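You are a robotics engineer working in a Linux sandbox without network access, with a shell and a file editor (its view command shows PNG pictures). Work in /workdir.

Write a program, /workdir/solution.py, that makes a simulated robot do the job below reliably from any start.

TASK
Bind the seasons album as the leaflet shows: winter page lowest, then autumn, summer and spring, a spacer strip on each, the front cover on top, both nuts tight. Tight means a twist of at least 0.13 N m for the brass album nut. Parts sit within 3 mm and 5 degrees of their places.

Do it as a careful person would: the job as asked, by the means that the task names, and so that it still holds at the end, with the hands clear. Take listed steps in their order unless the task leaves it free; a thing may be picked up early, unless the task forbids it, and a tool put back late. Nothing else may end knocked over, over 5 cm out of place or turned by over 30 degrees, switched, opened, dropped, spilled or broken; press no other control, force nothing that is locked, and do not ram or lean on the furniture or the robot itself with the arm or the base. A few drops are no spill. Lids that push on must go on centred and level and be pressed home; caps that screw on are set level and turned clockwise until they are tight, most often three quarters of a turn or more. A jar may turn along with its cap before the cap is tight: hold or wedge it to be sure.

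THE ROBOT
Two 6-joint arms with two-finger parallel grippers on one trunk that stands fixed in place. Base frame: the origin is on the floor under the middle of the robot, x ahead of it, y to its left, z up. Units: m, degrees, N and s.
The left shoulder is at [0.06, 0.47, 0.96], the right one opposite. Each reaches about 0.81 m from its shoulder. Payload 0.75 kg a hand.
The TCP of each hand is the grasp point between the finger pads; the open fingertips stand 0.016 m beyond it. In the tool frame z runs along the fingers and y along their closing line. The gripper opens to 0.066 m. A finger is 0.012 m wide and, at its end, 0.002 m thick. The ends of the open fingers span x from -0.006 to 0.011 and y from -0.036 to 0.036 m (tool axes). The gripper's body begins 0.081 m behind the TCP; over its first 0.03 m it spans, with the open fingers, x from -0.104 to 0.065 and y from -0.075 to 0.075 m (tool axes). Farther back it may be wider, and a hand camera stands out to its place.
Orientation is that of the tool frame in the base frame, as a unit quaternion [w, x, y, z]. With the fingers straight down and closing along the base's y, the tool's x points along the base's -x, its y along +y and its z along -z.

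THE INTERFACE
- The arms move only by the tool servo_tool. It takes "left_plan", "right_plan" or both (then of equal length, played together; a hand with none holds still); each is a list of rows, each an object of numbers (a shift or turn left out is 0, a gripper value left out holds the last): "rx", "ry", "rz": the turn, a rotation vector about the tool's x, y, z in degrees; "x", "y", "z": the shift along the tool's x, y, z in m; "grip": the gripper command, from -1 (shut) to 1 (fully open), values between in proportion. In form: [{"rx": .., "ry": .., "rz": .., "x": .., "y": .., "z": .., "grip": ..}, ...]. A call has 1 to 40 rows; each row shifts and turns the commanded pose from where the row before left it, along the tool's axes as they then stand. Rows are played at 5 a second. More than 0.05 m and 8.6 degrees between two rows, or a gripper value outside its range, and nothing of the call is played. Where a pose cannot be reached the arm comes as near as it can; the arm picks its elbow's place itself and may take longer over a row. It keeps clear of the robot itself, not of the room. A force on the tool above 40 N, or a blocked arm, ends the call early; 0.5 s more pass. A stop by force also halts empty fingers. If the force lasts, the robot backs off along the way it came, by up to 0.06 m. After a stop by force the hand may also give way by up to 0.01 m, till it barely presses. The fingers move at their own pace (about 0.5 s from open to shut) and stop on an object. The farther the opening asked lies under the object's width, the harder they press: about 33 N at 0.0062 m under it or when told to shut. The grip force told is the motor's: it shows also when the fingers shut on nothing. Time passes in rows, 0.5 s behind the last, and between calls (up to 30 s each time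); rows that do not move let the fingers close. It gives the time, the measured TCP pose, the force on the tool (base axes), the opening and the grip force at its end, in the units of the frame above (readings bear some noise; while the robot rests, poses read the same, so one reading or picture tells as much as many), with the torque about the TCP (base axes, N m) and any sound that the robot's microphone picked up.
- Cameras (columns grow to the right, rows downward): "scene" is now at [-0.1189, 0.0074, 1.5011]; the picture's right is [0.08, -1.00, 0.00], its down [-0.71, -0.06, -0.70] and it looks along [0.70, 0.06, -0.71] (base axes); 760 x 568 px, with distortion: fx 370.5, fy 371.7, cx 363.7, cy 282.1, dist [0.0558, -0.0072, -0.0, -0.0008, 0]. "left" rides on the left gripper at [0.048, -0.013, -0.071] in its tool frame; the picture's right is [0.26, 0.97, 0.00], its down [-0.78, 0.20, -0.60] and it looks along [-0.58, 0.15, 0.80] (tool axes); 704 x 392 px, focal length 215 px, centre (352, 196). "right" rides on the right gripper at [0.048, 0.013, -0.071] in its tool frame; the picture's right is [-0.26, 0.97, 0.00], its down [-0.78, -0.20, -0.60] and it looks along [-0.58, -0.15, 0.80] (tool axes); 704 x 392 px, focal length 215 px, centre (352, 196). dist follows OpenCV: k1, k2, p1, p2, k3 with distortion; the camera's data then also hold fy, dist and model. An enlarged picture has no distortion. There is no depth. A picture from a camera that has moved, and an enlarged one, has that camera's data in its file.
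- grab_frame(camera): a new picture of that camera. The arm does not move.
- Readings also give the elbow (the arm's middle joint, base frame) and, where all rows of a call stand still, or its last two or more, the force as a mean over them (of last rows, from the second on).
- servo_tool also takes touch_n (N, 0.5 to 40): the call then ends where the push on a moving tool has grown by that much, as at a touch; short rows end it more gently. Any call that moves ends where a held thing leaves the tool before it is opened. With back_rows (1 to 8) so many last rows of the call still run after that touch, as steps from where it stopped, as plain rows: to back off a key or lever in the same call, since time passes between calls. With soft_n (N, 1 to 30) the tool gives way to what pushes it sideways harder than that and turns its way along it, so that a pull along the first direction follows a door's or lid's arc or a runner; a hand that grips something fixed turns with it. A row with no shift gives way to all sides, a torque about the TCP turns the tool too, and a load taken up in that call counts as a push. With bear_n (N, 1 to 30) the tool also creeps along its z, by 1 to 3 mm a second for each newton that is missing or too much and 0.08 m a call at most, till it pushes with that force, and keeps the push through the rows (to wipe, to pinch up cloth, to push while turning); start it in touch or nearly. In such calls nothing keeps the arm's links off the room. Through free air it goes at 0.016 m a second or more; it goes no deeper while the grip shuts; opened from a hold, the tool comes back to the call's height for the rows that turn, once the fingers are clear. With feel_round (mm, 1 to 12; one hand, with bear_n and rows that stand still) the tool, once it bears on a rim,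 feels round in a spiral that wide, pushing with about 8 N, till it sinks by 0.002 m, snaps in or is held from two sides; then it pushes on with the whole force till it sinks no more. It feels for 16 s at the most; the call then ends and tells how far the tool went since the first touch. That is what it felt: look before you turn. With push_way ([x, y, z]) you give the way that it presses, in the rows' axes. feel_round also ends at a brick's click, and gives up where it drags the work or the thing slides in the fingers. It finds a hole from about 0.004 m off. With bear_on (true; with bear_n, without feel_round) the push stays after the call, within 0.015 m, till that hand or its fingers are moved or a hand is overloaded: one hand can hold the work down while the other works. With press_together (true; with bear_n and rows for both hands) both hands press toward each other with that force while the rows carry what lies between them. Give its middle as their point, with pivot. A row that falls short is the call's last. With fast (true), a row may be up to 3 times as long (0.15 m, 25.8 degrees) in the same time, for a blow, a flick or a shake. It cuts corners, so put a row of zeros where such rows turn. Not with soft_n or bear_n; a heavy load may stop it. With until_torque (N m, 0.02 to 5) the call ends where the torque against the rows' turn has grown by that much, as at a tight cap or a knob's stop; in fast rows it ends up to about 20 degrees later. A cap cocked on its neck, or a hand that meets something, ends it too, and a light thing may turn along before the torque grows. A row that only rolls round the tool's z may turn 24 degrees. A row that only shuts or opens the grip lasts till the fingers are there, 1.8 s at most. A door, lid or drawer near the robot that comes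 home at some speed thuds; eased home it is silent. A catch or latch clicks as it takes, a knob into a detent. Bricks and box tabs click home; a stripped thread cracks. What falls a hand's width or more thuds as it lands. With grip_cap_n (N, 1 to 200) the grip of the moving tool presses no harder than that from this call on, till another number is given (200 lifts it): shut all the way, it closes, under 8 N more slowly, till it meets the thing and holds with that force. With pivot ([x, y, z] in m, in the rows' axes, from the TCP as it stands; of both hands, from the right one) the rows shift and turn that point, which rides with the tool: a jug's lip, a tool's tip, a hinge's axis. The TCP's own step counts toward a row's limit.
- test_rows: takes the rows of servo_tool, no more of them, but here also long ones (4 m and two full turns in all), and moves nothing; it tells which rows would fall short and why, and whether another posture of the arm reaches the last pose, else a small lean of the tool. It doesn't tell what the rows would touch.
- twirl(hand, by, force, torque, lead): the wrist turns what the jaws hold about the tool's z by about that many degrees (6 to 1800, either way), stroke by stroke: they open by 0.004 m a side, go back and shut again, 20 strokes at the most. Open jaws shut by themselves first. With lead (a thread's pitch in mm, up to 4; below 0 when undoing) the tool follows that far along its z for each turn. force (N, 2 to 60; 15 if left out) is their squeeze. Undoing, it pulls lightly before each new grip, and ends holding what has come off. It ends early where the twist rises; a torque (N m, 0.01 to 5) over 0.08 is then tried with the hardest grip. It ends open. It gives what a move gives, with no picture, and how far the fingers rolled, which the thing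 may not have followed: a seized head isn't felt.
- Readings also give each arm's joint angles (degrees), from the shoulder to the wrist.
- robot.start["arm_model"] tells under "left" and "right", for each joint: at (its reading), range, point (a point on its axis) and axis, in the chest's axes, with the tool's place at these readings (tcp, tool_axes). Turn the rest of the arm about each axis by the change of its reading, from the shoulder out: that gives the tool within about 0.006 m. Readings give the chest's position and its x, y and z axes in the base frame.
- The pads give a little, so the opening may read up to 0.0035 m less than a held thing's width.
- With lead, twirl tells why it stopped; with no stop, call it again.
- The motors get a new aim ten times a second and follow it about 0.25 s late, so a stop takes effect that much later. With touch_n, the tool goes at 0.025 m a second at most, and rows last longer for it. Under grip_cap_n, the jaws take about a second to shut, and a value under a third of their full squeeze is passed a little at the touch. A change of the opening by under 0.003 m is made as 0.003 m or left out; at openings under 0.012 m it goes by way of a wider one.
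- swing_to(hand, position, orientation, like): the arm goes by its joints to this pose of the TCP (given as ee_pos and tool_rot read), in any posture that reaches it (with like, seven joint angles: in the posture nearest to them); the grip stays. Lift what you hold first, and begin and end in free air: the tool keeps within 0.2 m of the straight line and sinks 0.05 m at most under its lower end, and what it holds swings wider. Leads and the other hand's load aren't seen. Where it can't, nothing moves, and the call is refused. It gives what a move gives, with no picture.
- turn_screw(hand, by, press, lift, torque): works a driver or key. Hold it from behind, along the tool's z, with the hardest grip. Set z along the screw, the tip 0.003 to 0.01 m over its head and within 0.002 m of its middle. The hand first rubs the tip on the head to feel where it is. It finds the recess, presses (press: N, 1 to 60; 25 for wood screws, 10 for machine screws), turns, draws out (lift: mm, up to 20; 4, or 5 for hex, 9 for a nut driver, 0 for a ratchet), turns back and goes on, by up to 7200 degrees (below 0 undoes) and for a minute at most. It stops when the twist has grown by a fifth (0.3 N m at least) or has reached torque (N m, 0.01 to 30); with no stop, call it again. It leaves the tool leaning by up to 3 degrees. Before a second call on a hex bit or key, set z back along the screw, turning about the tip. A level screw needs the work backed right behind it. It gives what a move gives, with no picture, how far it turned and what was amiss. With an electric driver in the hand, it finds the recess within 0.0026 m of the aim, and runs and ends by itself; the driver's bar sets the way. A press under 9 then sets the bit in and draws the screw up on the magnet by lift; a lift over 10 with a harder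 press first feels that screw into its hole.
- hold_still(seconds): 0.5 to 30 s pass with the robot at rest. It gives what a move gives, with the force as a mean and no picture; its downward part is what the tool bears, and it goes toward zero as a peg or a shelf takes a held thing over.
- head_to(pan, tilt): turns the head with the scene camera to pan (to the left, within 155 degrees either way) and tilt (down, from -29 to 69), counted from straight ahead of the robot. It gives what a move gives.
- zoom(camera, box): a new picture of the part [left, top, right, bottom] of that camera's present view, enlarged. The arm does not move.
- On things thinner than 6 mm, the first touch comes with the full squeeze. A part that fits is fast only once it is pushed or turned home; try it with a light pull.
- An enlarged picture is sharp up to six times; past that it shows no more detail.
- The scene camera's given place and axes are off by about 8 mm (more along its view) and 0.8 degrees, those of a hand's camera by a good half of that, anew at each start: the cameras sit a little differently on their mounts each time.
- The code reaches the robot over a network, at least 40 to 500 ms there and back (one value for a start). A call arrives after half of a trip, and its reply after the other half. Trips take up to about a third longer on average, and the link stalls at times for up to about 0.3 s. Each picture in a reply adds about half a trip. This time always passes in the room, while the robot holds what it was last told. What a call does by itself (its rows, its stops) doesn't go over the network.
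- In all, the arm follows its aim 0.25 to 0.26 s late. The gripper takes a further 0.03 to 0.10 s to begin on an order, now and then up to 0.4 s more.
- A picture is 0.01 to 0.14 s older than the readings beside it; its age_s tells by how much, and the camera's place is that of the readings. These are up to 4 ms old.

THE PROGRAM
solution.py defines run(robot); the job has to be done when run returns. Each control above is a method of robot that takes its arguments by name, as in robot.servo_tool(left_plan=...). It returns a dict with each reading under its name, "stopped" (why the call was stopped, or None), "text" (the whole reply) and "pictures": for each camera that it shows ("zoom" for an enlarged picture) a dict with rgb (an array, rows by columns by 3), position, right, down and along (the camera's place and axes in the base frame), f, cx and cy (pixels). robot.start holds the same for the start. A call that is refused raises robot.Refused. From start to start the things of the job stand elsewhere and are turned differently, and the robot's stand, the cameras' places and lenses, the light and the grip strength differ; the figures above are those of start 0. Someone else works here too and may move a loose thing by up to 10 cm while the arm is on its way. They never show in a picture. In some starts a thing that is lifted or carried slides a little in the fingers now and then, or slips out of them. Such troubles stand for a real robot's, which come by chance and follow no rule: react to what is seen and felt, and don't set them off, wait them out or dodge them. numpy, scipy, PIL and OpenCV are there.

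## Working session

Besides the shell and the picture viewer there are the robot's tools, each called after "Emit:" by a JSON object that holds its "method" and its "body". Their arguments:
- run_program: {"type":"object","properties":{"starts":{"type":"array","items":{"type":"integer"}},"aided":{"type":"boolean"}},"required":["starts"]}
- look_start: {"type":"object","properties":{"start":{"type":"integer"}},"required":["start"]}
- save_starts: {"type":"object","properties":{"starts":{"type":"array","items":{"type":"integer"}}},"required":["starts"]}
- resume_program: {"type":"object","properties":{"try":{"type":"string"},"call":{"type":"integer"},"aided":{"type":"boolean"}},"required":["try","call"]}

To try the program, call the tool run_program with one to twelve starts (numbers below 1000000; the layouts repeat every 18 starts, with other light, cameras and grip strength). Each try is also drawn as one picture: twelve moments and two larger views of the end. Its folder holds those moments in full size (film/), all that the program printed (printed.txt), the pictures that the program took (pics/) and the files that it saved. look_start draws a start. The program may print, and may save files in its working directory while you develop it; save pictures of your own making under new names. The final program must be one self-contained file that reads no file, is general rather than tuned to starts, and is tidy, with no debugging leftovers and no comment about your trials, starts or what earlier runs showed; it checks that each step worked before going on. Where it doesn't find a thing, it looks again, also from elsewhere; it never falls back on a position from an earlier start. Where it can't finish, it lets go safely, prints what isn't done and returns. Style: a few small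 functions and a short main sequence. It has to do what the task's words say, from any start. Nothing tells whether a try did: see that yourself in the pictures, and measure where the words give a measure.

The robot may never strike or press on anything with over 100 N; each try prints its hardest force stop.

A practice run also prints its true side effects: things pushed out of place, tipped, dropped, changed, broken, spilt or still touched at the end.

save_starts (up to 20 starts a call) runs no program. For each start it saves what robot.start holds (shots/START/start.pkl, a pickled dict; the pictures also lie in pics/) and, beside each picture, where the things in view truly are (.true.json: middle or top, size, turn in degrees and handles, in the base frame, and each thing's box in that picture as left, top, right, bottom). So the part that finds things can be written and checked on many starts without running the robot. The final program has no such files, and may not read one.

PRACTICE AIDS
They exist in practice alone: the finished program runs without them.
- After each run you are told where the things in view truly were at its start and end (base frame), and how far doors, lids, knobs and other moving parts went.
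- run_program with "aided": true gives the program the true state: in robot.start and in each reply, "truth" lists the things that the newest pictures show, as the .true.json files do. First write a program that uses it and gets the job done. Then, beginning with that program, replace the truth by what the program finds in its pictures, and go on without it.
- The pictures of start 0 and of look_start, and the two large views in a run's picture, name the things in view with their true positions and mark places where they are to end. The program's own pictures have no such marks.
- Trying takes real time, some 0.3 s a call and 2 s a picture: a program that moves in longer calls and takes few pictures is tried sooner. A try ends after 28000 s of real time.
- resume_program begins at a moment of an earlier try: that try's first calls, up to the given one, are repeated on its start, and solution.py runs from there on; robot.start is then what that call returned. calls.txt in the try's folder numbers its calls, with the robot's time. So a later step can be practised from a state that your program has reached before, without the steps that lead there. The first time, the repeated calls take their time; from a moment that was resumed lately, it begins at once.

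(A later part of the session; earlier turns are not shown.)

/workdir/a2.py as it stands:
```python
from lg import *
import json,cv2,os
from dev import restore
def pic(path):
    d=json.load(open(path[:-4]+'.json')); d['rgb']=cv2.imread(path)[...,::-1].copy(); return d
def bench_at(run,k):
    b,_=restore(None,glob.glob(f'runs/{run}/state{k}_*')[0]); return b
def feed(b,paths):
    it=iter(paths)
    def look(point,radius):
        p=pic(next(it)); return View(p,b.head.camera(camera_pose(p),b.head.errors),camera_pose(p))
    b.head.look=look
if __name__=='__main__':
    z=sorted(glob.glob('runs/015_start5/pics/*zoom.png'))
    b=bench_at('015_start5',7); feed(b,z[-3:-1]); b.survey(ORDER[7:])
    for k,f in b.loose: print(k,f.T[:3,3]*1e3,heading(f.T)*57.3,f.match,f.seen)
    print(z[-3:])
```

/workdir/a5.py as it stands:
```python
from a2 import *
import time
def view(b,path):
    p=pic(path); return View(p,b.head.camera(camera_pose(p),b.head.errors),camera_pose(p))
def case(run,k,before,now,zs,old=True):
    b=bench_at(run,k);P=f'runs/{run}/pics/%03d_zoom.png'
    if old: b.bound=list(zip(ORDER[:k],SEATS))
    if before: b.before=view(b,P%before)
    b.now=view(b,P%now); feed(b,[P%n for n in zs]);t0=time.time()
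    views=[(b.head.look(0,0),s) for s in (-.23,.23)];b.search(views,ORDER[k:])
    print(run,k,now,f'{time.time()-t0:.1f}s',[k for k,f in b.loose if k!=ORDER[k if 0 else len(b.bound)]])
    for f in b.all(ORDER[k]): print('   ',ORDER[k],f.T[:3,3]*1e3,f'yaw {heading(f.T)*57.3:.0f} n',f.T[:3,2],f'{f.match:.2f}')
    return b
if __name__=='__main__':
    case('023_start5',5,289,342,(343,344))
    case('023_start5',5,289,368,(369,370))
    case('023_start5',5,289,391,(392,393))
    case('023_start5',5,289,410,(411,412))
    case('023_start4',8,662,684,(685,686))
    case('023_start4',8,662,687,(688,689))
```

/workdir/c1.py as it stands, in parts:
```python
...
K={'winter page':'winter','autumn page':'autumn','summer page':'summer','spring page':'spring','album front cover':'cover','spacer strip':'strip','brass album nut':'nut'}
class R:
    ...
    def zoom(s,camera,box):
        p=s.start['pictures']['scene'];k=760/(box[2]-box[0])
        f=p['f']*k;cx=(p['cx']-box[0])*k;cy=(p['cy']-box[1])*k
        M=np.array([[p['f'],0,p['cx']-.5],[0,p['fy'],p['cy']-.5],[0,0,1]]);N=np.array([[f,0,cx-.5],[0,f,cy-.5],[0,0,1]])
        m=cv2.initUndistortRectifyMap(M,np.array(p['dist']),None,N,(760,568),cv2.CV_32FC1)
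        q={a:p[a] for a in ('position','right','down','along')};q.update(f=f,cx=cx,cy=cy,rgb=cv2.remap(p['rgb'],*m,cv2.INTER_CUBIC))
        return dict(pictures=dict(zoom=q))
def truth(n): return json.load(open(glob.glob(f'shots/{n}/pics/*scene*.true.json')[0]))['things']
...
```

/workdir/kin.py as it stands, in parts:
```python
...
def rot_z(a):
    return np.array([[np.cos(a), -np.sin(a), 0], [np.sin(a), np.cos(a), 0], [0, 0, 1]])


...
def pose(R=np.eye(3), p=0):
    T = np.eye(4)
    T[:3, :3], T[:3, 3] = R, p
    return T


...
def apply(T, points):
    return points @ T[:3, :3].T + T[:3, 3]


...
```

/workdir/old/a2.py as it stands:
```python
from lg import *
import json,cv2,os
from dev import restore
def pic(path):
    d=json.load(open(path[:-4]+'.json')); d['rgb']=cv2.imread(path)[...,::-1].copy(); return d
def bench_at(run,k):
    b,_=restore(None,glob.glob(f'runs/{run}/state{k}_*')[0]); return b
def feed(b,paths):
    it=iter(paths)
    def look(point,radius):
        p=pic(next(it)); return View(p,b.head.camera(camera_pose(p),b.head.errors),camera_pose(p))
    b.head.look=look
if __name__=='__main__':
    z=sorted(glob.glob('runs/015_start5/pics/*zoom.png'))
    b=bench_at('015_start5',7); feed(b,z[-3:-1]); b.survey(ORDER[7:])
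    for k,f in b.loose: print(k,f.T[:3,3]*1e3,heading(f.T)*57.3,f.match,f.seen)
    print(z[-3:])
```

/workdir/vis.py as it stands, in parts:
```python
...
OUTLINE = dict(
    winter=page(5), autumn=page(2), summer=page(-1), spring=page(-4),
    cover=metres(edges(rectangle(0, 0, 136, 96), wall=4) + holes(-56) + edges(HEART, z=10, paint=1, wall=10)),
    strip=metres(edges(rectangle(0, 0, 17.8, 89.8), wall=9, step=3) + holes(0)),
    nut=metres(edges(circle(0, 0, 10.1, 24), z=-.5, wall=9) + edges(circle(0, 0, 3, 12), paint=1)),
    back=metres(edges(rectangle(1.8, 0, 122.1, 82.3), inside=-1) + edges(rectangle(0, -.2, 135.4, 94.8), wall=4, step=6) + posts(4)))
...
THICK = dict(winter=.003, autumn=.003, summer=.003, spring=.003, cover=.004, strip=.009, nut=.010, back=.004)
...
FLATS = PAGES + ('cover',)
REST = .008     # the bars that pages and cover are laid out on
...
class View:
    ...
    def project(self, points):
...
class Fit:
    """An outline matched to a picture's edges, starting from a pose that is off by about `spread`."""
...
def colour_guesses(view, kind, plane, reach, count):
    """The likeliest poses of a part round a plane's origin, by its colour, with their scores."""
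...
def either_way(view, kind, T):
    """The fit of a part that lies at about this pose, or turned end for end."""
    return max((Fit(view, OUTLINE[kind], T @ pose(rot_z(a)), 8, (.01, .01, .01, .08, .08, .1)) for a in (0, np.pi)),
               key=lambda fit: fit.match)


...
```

Emit:
{"method": "run_program", "body": {"starts": [138,159,153,111,101,113,114,122,143,125,107,149], "aided": true}}

```text
start 138: the program ran to its end; ended at 47 s after 52 calls; force stops 0; side effects: none; picture: runs/030_start138/film.png
truly, at the start (base frame, m): winter page middle [0.394, 0.385, 0.763], turned -90.0 degrees; spacer strip middle [0.506, -0.085, 0.753], turned -90.0 degrees; autumn page middle [0.506, 0.22, 0.763], turned -90.0 degrees; spacer strip middle [0.506, -0.14, 0.753], turned -90.0 degrees; summer page middle [0.506, 0.385, 0.763], turned -90.0 degrees; spacer strip middle [0.506, -0.195, 0.753], turned -90.0 degrees; spring page middle [0.394, -0.12, 0.763], turned -90.0 degrees; spacer strip middle [0.506, -0.25, 0.753], turned -90.0 degrees; album front cover middle [0.394, 0.22, 0.764], turned -90.0 degrees; brass album nut middle [0.406, -0.229, 0.754], turned -26.0 degrees; brass album nut middle [0.404, -0.3, 0.754], turned -90.0 degrees; ink pad middle [0.67, 0.47, 0.748], turned -90.0 degrees; album board middle [0.446, 0.05, 0.748], turned -90.0 degrees; album back cover middle [0.506, 0.05, 0.782], turned -90.0 degrees; album leaflet middle [0.674, 0.11, 0.876], turned -90.0 degrees; note card middle [0.617, 0.62, 0.741], turned -90.0 degrees
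truly, at the end (base frame, m): winter page middle [0.394, 0.385, 0.763], turned -90.0 degrees; spacer strip middle [0.506, -0.085, 0.753], turned -90.0 degrees; autumn page middle [0.506, 0.22, 0.763], turned -90.0 degrees; spacer strip middle [0.506, -0.14, 0.753], turned -90.0 degrees; summer page middle [0.506, 0.385, 0.763], turned -90.0 degrees; spacer strip middle [0.506, -0.195, 0.753], turned -90.0 degrees; spring page middle [0.394, -0.12, 0.763], turned -90.0 degrees; spacer strip middle [0.506, -0.25, 0.753], turned -90.0 degrees; album front cover middle [0.394, 0.22, 0.764], turned -90.0 degrees; brass album nut middle [0.406, -0.229, 0.754], turned -26.0 degrees; brass album nut middle [0.404, -0.3, 0.754], turned -90.0 degrees; half-made scrapbook page middle [0.44, -0.645, 0.74], its own corners [[0.356, -0.58, 0.74], [0.375, -0.729, 0.74], [0.524, -0.71, 0.74], [0.505, -0.561, 0.74]], 100% lying open; chipboard tag middle [0.595, -0.42, 0.8], turned -90.0 degrees; card offcut middle [0.375, 0.74, 0.741], turned -125.0 degrees; flat card middle [0.609, -0.59, 0.8], turned 0.0 degrees; chipboard tag middle [0.617, -0.42, 0.8], turned -90.0 degrees
8 loose

start 159: the program ran to its end; ended at 52 s after 52 calls; force stops 0; side effects: none; picture: runs/030_start159/film.png
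truly, at the start (base frame, m): winter page middle [0.394, 0.335, 0.763], turned -90.0 degrees; spacer strip middle [0.506, -0.135, 0.753], turned -90.0 degrees; autumn page middle [0.506, 0.17, 0.763], turned -90.0 degrees; spacer strip middle [0.506, -0.19, 0.753], turned -90.0 degrees; summer page middle [0.506, 0.335, 0.763], turned -90.0 degrees; spacer strip middle [0.506, -0.245, 0.753], turned -90.0 degrees; spring page middle [0.394, -0.17, 0.763], turned -90.0 degrees; spacer strip middle [0.506, -0.3, 0.753], turned -90.0 degrees; album front cover middle [0.38, 0.139, 0.763], turned -1.0 degrees; brass album nut middle [0.404, -0.29, 0.754], turned -90.0 degrees; brass album nut middle [0.404, -0.35, 0.754], turned -90.0 degrees; album board middle [0.446, 0.0, 0.748], turned -90.0 degrees; album back cover middle [0.506, 0.0, 0.782], turned -90.0 degrees; album leaflet middle [0.674, 0.06, 0.876], turned -90.0 degrees
truly, at the end (base frame, m): winter page middle [0.394, 0.335, 0.763], turned -90.0 degrees; spacer strip middle [0.506, -0.135, 0.753], turned -90.0 degrees; autumn page middle [0.506, 0.17, 0.763], turned -90.0 degrees; spacer strip middle [0.506, -0.19, 0.753], turned -90.0 degrees; summer page middle [0.506, 0.335, 0.763], turned -90.0 degrees; spacer strip middle [0.506, -0.245, 0.753], turned -90.0 degrees; spring page middle [0.394, -0.17, 0.763], turned -90.0 degrees; spacer strip middle [0.506, -0.3, 0.753], turned -90.0 degrees; album front cover middle [0.38, 0.139, 0.763], turned -1.0 degrees; brass album nut middle [0.404, -0.29, 0.754], turned -90.0 degrees; brass album nut middle [0.404, -0.35, 0.754], turned -90.0 degrees; card offcut middle [0.375, 0.69, 0.741], turned -125.0 degrees; chipboard tag middle [0.594, -0.47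, 0.8], turned -90.0 degrees; glitter jar middle [0.47, 0.71, 0.768], turned -80.0 degrees; half-made scrapbook page middle [0.44, -0.695, 0.74], its own corners [[0.356, -0.63, 0.74], [0.374, -0.779, 0.74], [0.523, -0.761, 0.74], [0.505, -0.612, 0.74]], 100% lying open; chipboard tag middle [0.616, -0.47, 0.8], turned -90.0 degrees
11 loose

start 153: the program ran to its end; ended at 54 s after 52 calls; force stops 0; side effects: none; picture: runs/030_start153/film.png
truly, at the start (base frame, m): winter page middle [0.394, 0.435, 0.763], turned -90.0 degrees; spacer strip middle [0.506, -0.035, 0.753], turned -90.0 degrees; autumn page middle [0.506, 0.27, 0.763], turned -90.0 degrees; spacer strip middle [0.506, -0.09, 0.753], turned -90.0 degrees; summer page middle [0.506, 0.435, 0.763], turned -90.0 degrees; spacer strip middle [0.506, -0.145, 0.753], turned -90.0 degrees; spring page middle [0.394, -0.07, 0.763], turned -90.0 degrees; spacer strip middle [0.512, -0.216, 0.753], turned -82.0 degrees; album front cover middle [0.394, 0.27, 0.764], turned -90.0 degrees; brass album nut middle [0.404, -0.19, 0.754], turned -90.0 degrees; brass album nut middle [0.42, -0.242, 0.754], turned -95.0 degrees; album board middle [0.446, 0.1, 0.748], turned -90.0 degrees; album back cover middle [0.506, 0.1, 0.782], turned -90.0 degrees; word stamp middle [0.62, -0.13, 0.777], turned -90.0 degrees; album leaflet middle [0.674, 0.16, 0.876], turned -90.0 degrees; word stamp middle [0.62, -0.23, 0.777], turned -90.0 degrees
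truly, at the end (base frame, m): winter page middle [0.394, 0.435, 0.763], turned -90.0 degrees; spacer strip middle [0.506, -0.035, 0.753], turned -90.0 degrees; autumn page middle [0.506, 0.27, 0.763], turned -90.0 degrees; spacer strip middle [0.506, -0.09, 0.753], turned -90.0 degrees; summer page middle [0.506, 0.435, 0.763], turned -90.0 degrees; spacer strip middle [0.506, -0.145, 0.753], turned -90.0 degrees; spring page middle [0.394, -0.07, 0.763], turned -90.0 degrees; spacer strip middle [0.512, -0.216, 0.753], turned -82.0 degrees; album front cover middle [0.394, 0.27, 0.764], turned -90.0 degrees; brass album nut middle [0.404, -0.19, 0.754], turned -90.0 degrees; brass album nut middle [0.42, -0.242, 0.754], turned -95.0 degrees; half-made scrapbook page middle [0.44, -0.595, 0.74], its own corners [[0.356, -0.53, 0.74], [0.374, -0.679, 0.74], [0.523, -0.661, 0.74], [0.505, -0.512, 0.74]], 100% lying open; flat card middle [0.609, -0.54, 0.8], turned 0.0 degrees; chipboard tag middle [0.594, -0.37, 0.8], turned -90.0 degrees; flat card middle [0.631, -0.54, 0.8], turned 0.0 degrees; chipboard tag middle [0.616, -0.37, 0.8], turned -90.0 degrees
11 loose

start 111: the program ran to its end; ended at 60 s after 52 calls; force stops 0; side effects: none; picture: runs/030_start111/film.png
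truly, at the start (base frame, m): winter page middle [0.394, 0.285, 0.763], turned -90.0 degrees; spacer strip middle [0.506, -0.185, 0.753], turned -90.0 degrees; autumn page middle [0.506, 0.12, 0.763], turned -90.0 degrees; spacer strip middle [0.506, -0.24, 0.753], turned -90.0 degrees; summer page middle [0.506, 0.285, 0.763], turned -90.0 degrees; spacer strip middle [0.506, -0.295, 0.753], turned -90.0 degrees; spring page middle [0.394, -0.22, 0.763], turned -90.0 degrees; spacer strip middle [0.506, -0.35, 0.753], turned -90.0 degrees; album front cover middle [0.394, 0.12, 0.764], turned -90.0 degrees; brass album nut middle [0.404, -0.34, 0.754], turned -90.0 degrees; brass album nut middle [0.404, -0.4, 0.754], turned -90.0 degrees; album board middle [0.446, -0.05, 0.748], turned -90.0 degrees; album back cover middle [0.506, -0.05, 0.782], turned -90.0 degrees; album leaflet middle [0.674, 0.01, 0.876], turned -90.0 degrees; word stamp middle [0.62, -0.28, 0.777], turned -90.0 degrees; craft mat middle [0.67, -0.03, 0.741], turned -90.0 degrees
truly, at the end (base frame, m): winter page middle [0.394, 0.285, 0.763], turned -90.0 degrees; spacer strip middle [0.506, -0.185, 0.753], turned -90.0 degrees; autumn page middle [0.506, 0.12, 0.763], turned -90.0 degrees; spacer strip middle [0.506, -0.24, 0.753], turned -90.0 degrees; summer page middle [0.506, 0.285, 0.763], turned -90.0 degrees; spacer strip middle [0.506, -0.295, 0.753], turned -90.0 degrees; spring page middle [0.394, -0.22, 0.763], turned -90.0 degrees; spacer strip middle [0.506, -0.35, 0.753], turned -90.0 degrees; album front cover middle [0.394, 0.12, 0.764], turned -90.0 degrees; brass album nut middle [0.404, -0.34, 0.754], turned -90.0 degrees; brass album nut middle [0.404, -0.4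, 0.754], turned -90.0 degrees; card offcut middle [0.375, 0.64, 0.741], turned -125.0 degrees; glitter jar middle [0.47, 0.66, 0.768], turned -80.0 degrees; chipboard tag middle [0.594, -0.52, 0.8], turned -90.0 degrees; glue bottle middle [0.55, 0.65, 0.8], turned -110.0 degrees; chipboard tag middle [0.616, -0.52, 0.8], turned -90.0 degrees
11 loose

start 101: the program ran to its end; ended at 48 s after 52 calls; force stops 0; side effects: none; picture: runs/030_start101/film.png
truly, at the start (base frame, m): winter page middle [0.444, 0.285, 0.763], turned -90.0 degrees; spacer strip middle [0.556, -0.185, 0.753], turned -90.0 degrees; autumn page middle [0.556, 0.12, 0.763], turned -90.0 degrees; spacer strip middle [0.556, -0.24, 0.753], turned -90.0 degrees; summer page middle [0.556, 0.285, 0.763], turned -90.0 degrees; spacer strip middle [0.556, -0.295, 0.753], turned -90.0 degrees; spring page middle [0.444, -0.22, 0.763], turned -90.0 degrees; spacer strip middle [0.556, -0.35, 0.753], turned -90.0 degrees; album front cover middle [0.444, 0.12, 0.764], turned -90.0 degrees; brass album nut middle [0.454, -0.34, 0.754], turned -90.0 degrees; brass album nut middle [0.454, -0.4, 0.754], turned -90.0 degrees; album board middle [0.496, -0.05, 0.748], turned -90.0 degrees; album back cover middle [0.556, -0.05, 0.782], turned -90.0 degrees; album leaflet middle [0.724, 0.01, 0.876], turned -90.0 degrees
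truly, at the end (base frame, m): winter page middle [0.444, 0.285, 0.763], turned -90.0 degrees; spacer strip middle [0.556, -0.185, 0.753], turned -90.0 degrees; autumn page middle [0.556, 0.12, 0.763], turned -90.0 degrees; spacer strip middle [0.556, -0.24, 0.753], turned -90.0 degrees; summer page middle [0.556, 0.285, 0.763], turned -90.0 degrees; spacer strip middle [0.556, -0.295, 0.753], turned -90.0 degrees; spring page middle [0.444, -0.22, 0.763], turned -90.0 degrees; spacer strip middle [0.556, -0.35, 0.753], turned -90.0 degrees; album front cover middle [0.444, 0.12, 0.764], turned -90.0 degrees; brass album nut middle [0.454, -0.34, 0.754], turned -90.0 degrees; brass album nut middle [0.454, -0.4, 0.754], turned -90.0 degrees; card offcut middle [0.425, 0.64, 0.741], turned -125.0 degrees; glitter jar middle [0.52, 0.66, 0.768], turned -80.0 degrees; chipboard tag middle [0.644, -0.52, 0.8], turned -90.0 degrees; glue bottle middle [0.6, 0.65, 0.8], turned -110.0 degrees; half-made scrapbook page middle [0.49, -0.745, 0.74], its own corners [[0.406, -0.68, 0.74], [0.424, -0.829, 0.74], [0.573, -0.811, 0.74], [0.555, -0.662, 0.74]], 100% lying open
11 loose

start 113: the program ran to its end; ended at 63 s after 52 calls; force stops 0; side effects: none; picture: runs/030_start113/film.png
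truly, at the start (base frame, m): winter page middle [0.394, 0.485, 0.763], turned -90.0 degrees; spacer strip middle [0.506, 0.015, 0.753], turned -90.0 degrees; autumn page middle [0.506, 0.32, 0.763], turned -90.0 degrees; spacer strip middle [0.506, -0.04, 0.753], turned -90.0 degrees; summer page middle [0.506, 0.485, 0.763], turned -90.0 degrees; spacer strip middle [0.506, -0.095, 0.753], turned -90.0 degrees; spring page middle [0.394, -0.02, 0.763], turned -90.0 degrees; spacer strip middle [0.506, -0.15, 0.753], turned -90.0 degrees; album front cover middle [0.394, 0.32, 0.764], turned -90.0 degrees; brass album nut middle [0.404, -0.14, 0.754], turned -90.0 degrees; brass album nut middle [0.407, -0.177, 0.754], turned -90.0 degrees; album board middle [0.446, 0.15, 0.748], turned -90.0 degrees; album back cover middle [0.506, 0.15, 0.782], turned -90.0 degrees; album leaflet middle [0.674, 0.21, 0.876], turned -90.0 degrees; word stamp middle [0.62, -0.08, 0.777], turned -90.0 degrees
truly, at the end (base frame, m): winter page middle [0.394, 0.485, 0.763], turned -90.0 degrees; spacer strip middle [0.506, 0.015, 0.753], turned -90.0 degrees; autumn page middle [0.506, 0.32, 0.763], turned -90.0 degrees; spacer strip middle [0.506, -0.04, 0.753], turned -90.0 degrees; summer page middle [0.506, 0.485, 0.763], turned -90.0 degrees; spacer strip middle [0.506, -0.095, 0.753], turned -90.0 degrees; spring page middle [0.394, -0.02, 0.763], turned -90.0 degrees; spacer strip middle [0.506, -0.15, 0.753], turned -90.0 degrees; album front cover middle [0.394, 0.32, 0.764], turned -90.0 degrees; brass album nut middle [0.404, -0.14, 0.754], turned -90.0 degrees; brass album nut middle [0.407, -0.177, 0.754], turned -90.0 degrees; half-made scrapbook page middle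 [0.44, -0.545, 0.74], its own corners [[0.356, -0.48, 0.74], [0.374, -0.629, 0.74], [0.523, -0.611, 0.74], [0.505, -0.462, 0.74]], 100% lying open; flat card middle [0.609, -0.49, 0.8], turned 0.0 degrees; flat card middle [0.631, -0.49, 0.8], turned 0.0 degrees; chipboard tag middle [0.594, -0.32, 0.8], turned -90.0 degrees; flat card middle [0.647, -0.49, 0.8], turned 180.0 degrees
11 loose

start 114: the program ran to its end; ended at 51 s after 52 calls; force stops 0; side effects: none; picture: runs/030_start114/film.png
truly, at the start (base frame, m): winter page middle [0.344, 0.285, 0.763], turned -90.0 degrees; spacer strip middle [0.456, -0.185, 0.753], turned -90.0 degrees; autumn page middle [0.456, 0.12, 0.763], turned -90.0 degrees; spacer strip middle [0.456, -0.24, 0.753], turned -90.0 degrees; summer page middle [0.456, 0.285, 0.763], turned -90.0 degrees; spacer strip middle [0.456, -0.295, 0.753], turned -90.0 degrees; spring page middle [0.344, -0.22, 0.763], turned -90.0 degrees; spacer strip middle [0.456, -0.35, 0.753], turned -90.0 degrees; album front cover middle [0.344, 0.12, 0.764], turned -90.0 degrees; brass album nut middle [0.354, -0.34, 0.754], turned -90.0 degrees; brass album nut middle [0.354, -0.4, 0.754], turned -90.0 degrees; album board middle [0.396, -0.05, 0.748], turned -90.0 degrees; album back cover middle [0.456, -0.05, 0.782], turned -90.0 degrees; album leaflet middle [0.624, 0.01, 0.876], turned -90.0 degrees; ink pad middle [0.62, 0.37, 0.748], turned -90.0 degrees; craft mat middle [0.62, -0.03, 0.741], turned -90.0 degrees
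truly, at the end (base frame, m): winter page middle [0.344, 0.285, 0.763], turned -90.0 degrees; spacer strip middle [0.456, -0.185, 0.753], turned -90.0 degrees; autumn page middle [0.456, 0.12, 0.763], turned -90.0 degrees; spacer strip middle [0.456, -0.24, 0.753], turned -90.0 degrees; summer page middle [0.456, 0.285, 0.763], turned -90.0 degrees; spacer strip middle [0.456, -0.295, 0.753], turned -90.0 degrees; spring page middle [0.344, -0.22, 0.763], turned -90.0 degrees; spacer strip middle [0.456, -0.35, 0.753], turned -90.0 degrees; album front cover middle [0.344, 0.12, 0.764], turned -90.0 degrees; brass album nut middle [0.354, -0.34, 0.754], turned -90.0 degrees; brass album nut middle [0.354, -0.4, 0.754], turned -90.0 degrees; card offcut middle [0.325, 0.64, 0.741], turned -125.0 degrees; glitter jar middle [0.42, 0.66, 0.768], turned -80.0 degrees; chipboard tag middle [0.544, -0.52, 0.8], turned -90.0 degrees; glue bottle middle [0.5, 0.65, 0.8], turned -110.0 degrees; chipboard tag middle [0.566, -0.52, 0.8], turned -90.0 degrees
11 loose

start 122: the program ran to its end; ended at 55 s after 52 calls; force stops 0; side effects: none; picture: runs/030_start122/film.png
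truly, at the start (base frame, m): winter page middle [0.444, 0.435, 0.763], turned -90.0 degrees; spacer strip middle [0.556, -0.035, 0.753], turned -90.0 degrees; autumn page middle [0.556, 0.27, 0.763], turned -90.0 degrees; spacer strip middle [0.556, -0.09, 0.753], turned -90.0 degrees; summer page middle [0.556, 0.435, 0.763], turned -90.0 degrees; spacer strip middle [0.556, -0.145, 0.753], turned -90.0 degrees; spring page middle [0.444, -0.07, 0.763], turned -90.0 degrees; spacer strip middle [0.54, -0.189, 0.753], turned 92.0 degrees; album front cover middle [0.444, 0.27, 0.764], turned -90.0 degrees; brass album nut middle [0.461, -0.166, 0.754], turned -50.0 degrees; brass album nut middle [0.465, -0.209, 0.754], turned 50.0 degrees; album board middle [0.496, 0.1, 0.748], turned -90.0 degrees; album back cover middle [0.556, 0.1, 0.782], turned -90.0 degrees; word stamp middle [0.67, -0.13, 0.777], turned -90.0 degrees; ink pad middle [0.72, 0.52, 0.748], turned -90.0 degrees; album leaflet middle [0.724, 0.16, 0.876], turned -90.0 degrees
truly, at the end (base frame, m): winter page middle [0.444, 0.435, 0.763], turned -90.0 degrees; spacer strip middle [0.556, -0.035, 0.753], turned -90.0 degrees; autumn page middle [0.556, 0.27, 0.763], turned -90.0 degrees; spacer strip middle [0.556, -0.09, 0.753], turned -90.0 degrees; summer page middle [0.556, 0.435, 0.763], turned -90.0 degrees; spacer strip middle [0.556, -0.145, 0.753], turned -90.0 degrees; spring page middle [0.444, -0.07, 0.763], turned -90.0 degrees; spacer strip middle [0.54, -0.189, 0.753], turned 92.0 degrees; album front cover middle [0.444, 0.27, 0.764], turned -90.0 degrees; brass album nut middle [0.461, -0.166, 0.754], turned -50.0 degrees; brass album nut middle [0.465, -0.209, 0.754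], turned 50.0 degrees; half-made scrapbook page middle [0.49, -0.595, 0.74], its own corners [[0.406, -0.53, 0.74], [0.424, -0.679, 0.74], [0.573, -0.661, 0.74], [0.555, -0.512, 0.74]], 100% lying open; flat card middle [0.659, -0.54, 0.8], turned 0.0 degrees; card offcut middle [0.425, 0.79, 0.741], turned -125.0 degrees; chipboard tag middle [0.644, -0.37, 0.8], turned -90.0 degrees
11 loose

start 143: the program ran to its end; ended at 47 s after 52 calls; force stops 0; side effects: none; picture: runs/030_start143/film.png
truly, at the start (base frame, m): winter page middle [0.394, 0.435, 0.763], turned -90.0 degrees; spacer strip middle [0.506, -0.035, 0.753], turned -90.0 degrees; autumn page middle [0.506, 0.27, 0.763], turned -90.0 degrees; spacer strip middle [0.506, -0.09, 0.753], turned -90.0 degrees; summer page middle [0.506, 0.435, 0.763], turned -90.0 degrees; spacer strip middle [0.506, -0.145, 0.753], turned -90.0 degrees; spring page middle [0.394, -0.07, 0.763], turned -90.0 degrees; spacer strip middle [0.506, -0.2, 0.753], turned -90.0 degrees; album front cover middle [0.394, 0.27, 0.764], turned -90.0 degrees; brass album nut middle [0.404, -0.19, 0.754], turned -90.0 degrees; brass album nut middle [0.392, -0.259, 0.754], turned -179.0 degrees; album board middle [0.446, 0.1, 0.748], turned -90.0 degrees; album back cover middle [0.506, 0.1, 0.782], turned -90.0 degrees; word stamp middle [0.62, -0.13, 0.777], turned -90.0 degrees; album leaflet middle [0.674, 0.16, 0.876], turned -90.0 degrees; craft mat middle [0.67, 0.12, 0.741], turned -90.0 degrees
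truly, at the end (base frame, m): winter page middle [0.394, 0.435, 0.763], turned -90.0 degrees; spacer strip middle [0.506, -0.035, 0.753], turned -90.0 degrees; autumn page middle [0.506, 0.27, 0.763], turned -90.0 degrees; spacer strip middle [0.506, -0.09, 0.753], turned -90.0 degrees; summer page middle [0.506, 0.435, 0.763], turned -90.0 degrees; spacer strip middle [0.506, -0.145, 0.753], turned -90.0 degrees; spring page middle [0.394, -0.07, 0.763], turned -90.0 degrees; spacer strip middle [0.506, -0.2, 0.753], turned -90.0 degrees; album front cover middle [0.394, 0.27, 0.764], turned -90.0 degrees; brass album nut middle [0.404, -0.19, 0.754], turned -90.0 degrees; brass album nut middle [0.392, -0.259, 0.754], turned -179.0 degrees; half-made scrapbook page middle [0.44, -0.595, 0.74], its own corners [[0.356, -0.53, 0.74], [0.374, -0.679, 0.74], [0.523, -0.661, 0.74], [0.505, -0.512, 0.74]], 100% lying open; flat card middle [0.609, -0.54, 0.8], turned 0.0 degrees; chipboard tag middle [0.594, -0.37, 0.8], turned -90.0 degrees; flat card middle [0.631, -0.54, 0.8], turned 0.0 degrees; chipboard tag middle [0.616, -0.37, 0.8], turned -90.0 degrees
11 loose

start 125: the program ran to its end; ended at 51 s after 52 calls; force stops 0; side effects: none; picture: runs/030_start125/film.png
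truly, at the start (base frame, m): winter page middle [0.394, 0.435, 0.763], turned -90.0 degrees; spacer strip middle [0.506, -0.035, 0.753], turned -90.0 degrees; autumn page middle [0.506, 0.27, 0.763], turned -90.0 degrees; spacer strip middle [0.506, -0.09, 0.753], turned -90.0 degrees; summer page middle [0.506, 0.435, 0.763], turned -90.0 degrees; spacer strip middle [0.506, -0.145, 0.753], turned -90.0 degrees; spring page middle [0.394, -0.07, 0.763], turned -90.0 degrees; spacer strip middle [0.506, -0.2, 0.753], turned -90.0 degrees; album front cover middle [0.394, 0.27, 0.764], turned -90.0 degrees; brass album nut middle [0.404, -0.19, 0.754], turned -90.0 degrees; brass album nut middle [0.392, -0.259, 0.754], turned -179.0 degrees; album board middle [0.446, 0.1, 0.748], turned -90.0 degrees; album back cover middle [0.506, 0.1, 0.782], turned -90.0 degrees; word stamp middle [0.62, -0.13, 0.777], turned -90.0 degrees; album leaflet middle [0.674, 0.16, 0.876], turned -90.0 degrees; craft mat middle [0.67, 0.12, 0.741], turned -90.0 degrees
truly, at the end (base frame, m): winter page middle [0.394, 0.435, 0.763], turned -90.0 degrees; spacer strip middle [0.506, -0.035, 0.753], turned -90.0 degrees; autumn page middle [0.506, 0.27, 0.763], turned -90.0 degrees; spacer strip middle [0.506, -0.09, 0.753], turned -90.0 degrees; summer page middle [0.506, 0.435, 0.763], turned -90.0 degrees; spacer strip middle [0.506, -0.145, 0.753], turned -90.0 degrees; spring page middle [0.394, -0.07, 0.763], turned -90.0 degrees; spacer strip middle [0.506, -0.2, 0.753], turned -90.0 degrees; album front cover middle [0.394, 0.27, 0.764], turned -90.0 degrees; brass album nut middle [0.404, -0.19, 0.754], turned -90.0 degrees; brass album nut middle [0.392, -0.259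, 0.754], turned -179.0 degrees; half-made scrapbook page middle [0.44, -0.595, 0.74], its own corners [[0.356, -0.53, 0.74], [0.374, -0.679, 0.74], [0.523, -0.661, 0.74], [0.505, -0.512, 0.74]], 100% lying open; flat card middle [0.609, -0.54, 0.8], turned 0.0 degrees; chipboard tag middle [0.594, -0.37, 0.8], turned -90.0 degrees; flat card middle [0.631, -0.54, 0.8], turned 0.0 degrees; chipboard tag middle [0.616, -0.37, 0.8], turned -90.0 degrees
11 loose

start 107: the program ran to its end; ended at 49 s after 52 calls; force stops 0; side effects: none; picture: runs/030_start107/film.png
truly, at the start (base frame, m): winter page middle [0.394, 0.435, 0.763], turned -90.0 degrees; spacer strip middle [0.506, -0.035, 0.753], turned -90.0 degrees; autumn page middle [0.506, 0.27, 0.763], turned -90.0 degrees; spacer strip middle [0.506, -0.09, 0.753], turned -90.0 degrees; summer page middle [0.506, 0.435, 0.763], turned -90.0 degrees; spacer strip middle [0.506, -0.145, 0.753], turned -90.0 degrees; spring page middle [0.394, -0.07, 0.763], turned -90.0 degrees; spacer strip middle [0.506, -0.2, 0.753], turned -90.0 degrees; album front cover middle [0.394, 0.27, 0.764], turned -90.0 degrees; brass album nut middle [0.404, -0.19, 0.754], turned -90.0 degrees; brass album nut middle [0.392, -0.259, 0.754], turned -179.0 degrees; album board middle [0.446, 0.1, 0.748], turned -90.0 degrees; album back cover middle [0.506, 0.1, 0.782], turned -90.0 degrees; word stamp middle [0.62, -0.13, 0.777], turned -90.0 degrees; album leaflet middle [0.674, 0.16, 0.876], turned -90.0 degrees; craft mat middle [0.67, 0.12, 0.741], turned -90.0 degrees
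truly, at the end (base frame, m): winter page middle [0.394, 0.435, 0.763], turned -90.0 degrees; spacer strip middle [0.506, -0.035, 0.753], turned -90.0 degrees; autumn page middle [0.506, 0.27, 0.763], turned -90.0 degrees; spacer strip middle [0.506, -0.09, 0.753], turned -90.0 degrees; summer page middle [0.506, 0.435, 0.763], turned -90.0 degrees; spacer strip middle [0.506, -0.145, 0.753], turned -90.0 degrees; spring page middle [0.394, -0.07, 0.763], turned -90.0 degrees; spacer strip middle [0.506, -0.2, 0.753], turned -90.0 degrees; album front cover middle [0.394, 0.27, 0.764], turned -90.0 degrees; brass album nut middle [0.404, -0.19, 0.754], turned -90.0 degrees; brass album nut middle [0.392, -0.259, 0.754], turned -179.0 degrees; half-made scrapbook page middle [0.44, -0.595, 0.74], its own corners [[0.356, -0.53, 0.74], [0.374, -0.679, 0.74], [0.523, -0.661, 0.74], [0.505, -0.512, 0.74]], 100% lying open; flat card middle [0.609, -0.54, 0.8], turned 0.0 degrees; chipboard tag middle [0.594, -0.37, 0.8], turned -90.0 degrees; flat card middle [0.631, -0.54, 0.8], turned 0.0 degrees; chipboard tag middle [0.616, -0.37, 0.8], turned -90.0 degrees
10 loose

start 149: the program ran to its end; ended at 63 s after 52 calls; force stops 0; side effects: none; picture: runs/030_start149/film.png
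truly, at the start (base frame, m): winter page middle [0.394, 0.485, 0.763], turned -90.0 degrees; spacer strip middle [0.506, 0.015, 0.753], turned -90.0 degrees; autumn page middle [0.506, 0.32, 0.763], turned -90.0 degrees; spacer strip middle [0.506, -0.04, 0.753], turned -90.0 degrees; summer page middle [0.506, 0.485, 0.763], turned -90.0 degrees; spacer strip middle [0.506, -0.095, 0.753], turned -90.0 degrees; spring page middle [0.394, -0.02, 0.763], turned -90.0 degrees; spacer strip middle [0.506, -0.15, 0.753], turned -90.0 degrees; album front cover middle [0.394, 0.32, 0.764], turned -90.0 degrees; brass album nut middle [0.404, -0.14, 0.754], turned -90.0 degrees; brass album nut middle [0.407, -0.177, 0.754], turned -90.0 degrees; half-made scrapbook page middle [0.44, -0.545, 0.74], its own corners [[0.356, -0.48, 0.74], [0.375, -0.629, 0.74], [0.524, -0.61, 0.74], [0.505, -0.461, 0.74]], 100% lying open; flat card middle [0.609, -0.49, 0.8], turned 0.0 degrees; flat card middle [0.631, -0.49, 0.8], turned 0.0 degrees; flat card middle [0.647, -0.49, 0.8], turned -180.0 degrees; flat card middle [0.675, -0.49, 0.8], turned 0.0 degrees
truly, at the end (base frame, m): winter page middle [0.394, 0.485, 0.763], turned -90.0 degrees; spacer strip middle [0.506, 0.015, 0.753], turned -90.0 degrees; autumn page middle [0.506, 0.32, 0.763], turned -90.0 degrees; spacer strip middle [0.506, -0.04, 0.753], turned -90.0 degrees; summer page middle [0.506, 0.485, 0.763], turned -90.0 degrees; spacer strip middle [0.506, -0.095, 0.753], turned -90.0 degrees; spring page middle [0.394, -0.02, 0.763], turned -90.0 degrees; spacer strip middle [0.506, -0.15, 0.753], turned -90.0 degrees; album front cover middle [0.394, 0.32, 0.764], turned -90.0 degrees; brass album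 nut middle [0.404, -0.14, 0.754], turned -90.0 degrees; brass album nut middle [0.407, -0.177, 0.754], turned -90.0 degrees; half-made scrapbook page middle [0.44, -0.545, 0.74], its own corners [[0.356, -0.48, 0.74], [0.375, -0.629, 0.74], [0.524, -0.61, 0.74], [0.505, -0.461, 0.74]], 100% lying open; flat card middle [0.609, -0.49, 0.8], turned 0.0 degrees; flat card middle [0.631, -0.49, 0.8], turned 0.0 degrees; chipboard tag middle [0.595, -0.32, 0.8], turned -90.0 degrees; flat card middle [0.647, -0.49, 0.8], turned -180.0 degrees
11 loose
```

```bash
cd /workdir && ls runs/030_start138/pics | grep png | tr '\n' ' ' && cat > c3.py <<'E'
from a5 import *
from c1 import truth,K
np.set_printoptions(precision=0,suppress=True,linewidth=200)
RUNS=sorted(glob.glob('runs/030_*'))+sorted(glob.glob('runs/026_*'))+[f'runs/025_start{s}' for s in (3,4,6,10,12,13)]
def first(d):
    z=sorted(glob.glob(d+'/pics/*zoom.png'),key=lambda p:int(p.split('/')[-1].split('_')[0]))[:4]
    b=bench_at(d[5:],0);n=int(d.split('start')[1])
    parts=[(K[t['name']],pose(rot_z(np.radians(t['yaw'])),[*t['centre'][:2],.749+THICK[K[t['name']]]+REST*(K[t['name']] in FLATS)])) for t in truth(n) if t['name'] in K]
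    return n,b,[view(b,p) for p in z],parts
if __name__=='__main__':
  S={}
  for d in RUNS:
    n,b,V,parts=first(d);out=[]
    for v,side in [(V[0],None),(V[2],-.23),(V[3],.23)]:
        for k,T in (parts if side else [('back',b.album)]):
            if side and abs((inv(b.album)@T)[0,3]-side)>.23: continue
            best=max(colour_guesses(v,k,pose(p=T[:3,3]),.02,1),key=lambda g:g[0])
            f=either_way(v,k,best[1])
            if f.match<.4: f=Fit(v,OUTLINE[k],T,14)
            rim=OUTLINE[k] if k=='back' else OUTLINE[k][OUTLINE[k][:,10]>0];rim=rim[rim[:,9]==0]
            p=apply(f.T,rim[:,:3]+.0035*rim[:,6:9])[None]
            c=np.median(cv2.remap(v.balanced,v.project(p).astype('f4'),None,cv2.INTER_LINEAR)[0],0)
            S.setdefault(k,[]).append([n,*c,best[0]*100,f.match*100])
  for k in S:
    a=np.array(S[k]);print(k,len(a),'med',np.median(a,0)[1:],'min',a.min(0)[1:],'max',a.max(0)[1:],'worst',[tuple(x) for x in a[np.argsort(a[:,4]*a[:,5])[:3]].round().astype(int).tolist()])
E
OMP_NUM_THREADS=1 python3 c3.py
```

```text
000_left.png 000_right.png 000_scene.png 003_zoom.png 004_zoom.png 005_zoom.png 006_zoom.png 011_left.png 015_left.png 018_left.png 021_left.png 025_left.png 028_left.png 032_left.png 038_right.png 041_right.png 045_right.png 048_right.png 051_right.png 055_right.png 058_right.png back 30 med [25. 24.  9. 56. 74.] min [15. 19.  5. 20. 70.] max [35. 32. 14. 78. 77.] worst [(153, 15, 19, 5, 20, 75), (11, 18, 20, 8, 35, 75), (111, 17, 22, 11, 41, 75)]
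winter 30 med [ 69.   1. -30.  58.  77.] min [ 56.  -3. -37.  47.  69.] max [ 74.   3. -20.  67.  81.] worst [(143, 74, -1, -21, 47, 69), (107, 74, -1, -20, 53, 69), (153, 71, 1, -21, 53, 70)]
autumn 30 med [69. 13. 41. 68. 76.] min [56.  5. 37. 35. 66.] max [75. 24. 46. 78. 81.] worst [(111, 56, 24, 44, 35, 77), (107, 63, 18, 40, 43, 66), (153, 57, 19, 37, 43, 70)]
summer 30 med [ 86. -10.  40.  77.  69.] min [ 80. -12.  26.  45.  58.] max [87. -6. 51. 88. 74.] worst [(107, 87, -6, 27, 45, 58), (153, 85, -8, 29, 52, 63), (143, 87, -8, 26, 53, 65)]
cover 30 med [29. 30.  9. 83. 81.] min [20. 26.  7. 55. 65.] max [38. 36. 15. 94. 84.] worst [(159, 38, 34, 12, 58, 76), (138, 38, 36, 15, 55, 84), (101, 37, 35, 14, 64, 80)]
strip 120 med [55.  9. 29. 55. 74.] min [41.  2. 22. 22. 60.] max [67. 11. 34. 79. 84.] worst [(138, 67, 2, 34, 22, 75), (138, 65, 4, 34, 25, 75), (138, 66, 3, 34, 26, 75)]
spring 30 med [ 65. -36.  28.  75.  77.] min [ 56. -38.  24.  63.  70.] max [ 74. -32.  29.  82.  79.] worst [(138, 74, -34, 29, 63, 74), (149, 67, -35, 29, 65, 73), (153, 64, -33, 25, 69, 70)]
nut 60 med [23.  7. 29. 71. 72.] min [17.  6. 23. 41. 65.] max [29. 10. 34. 85. 78.] worst [(3, 17, 6, 23, 42, 65), (107, 18, 7, 23, 42, 70), (114, 18, 7, 23, 44, 68)]
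```

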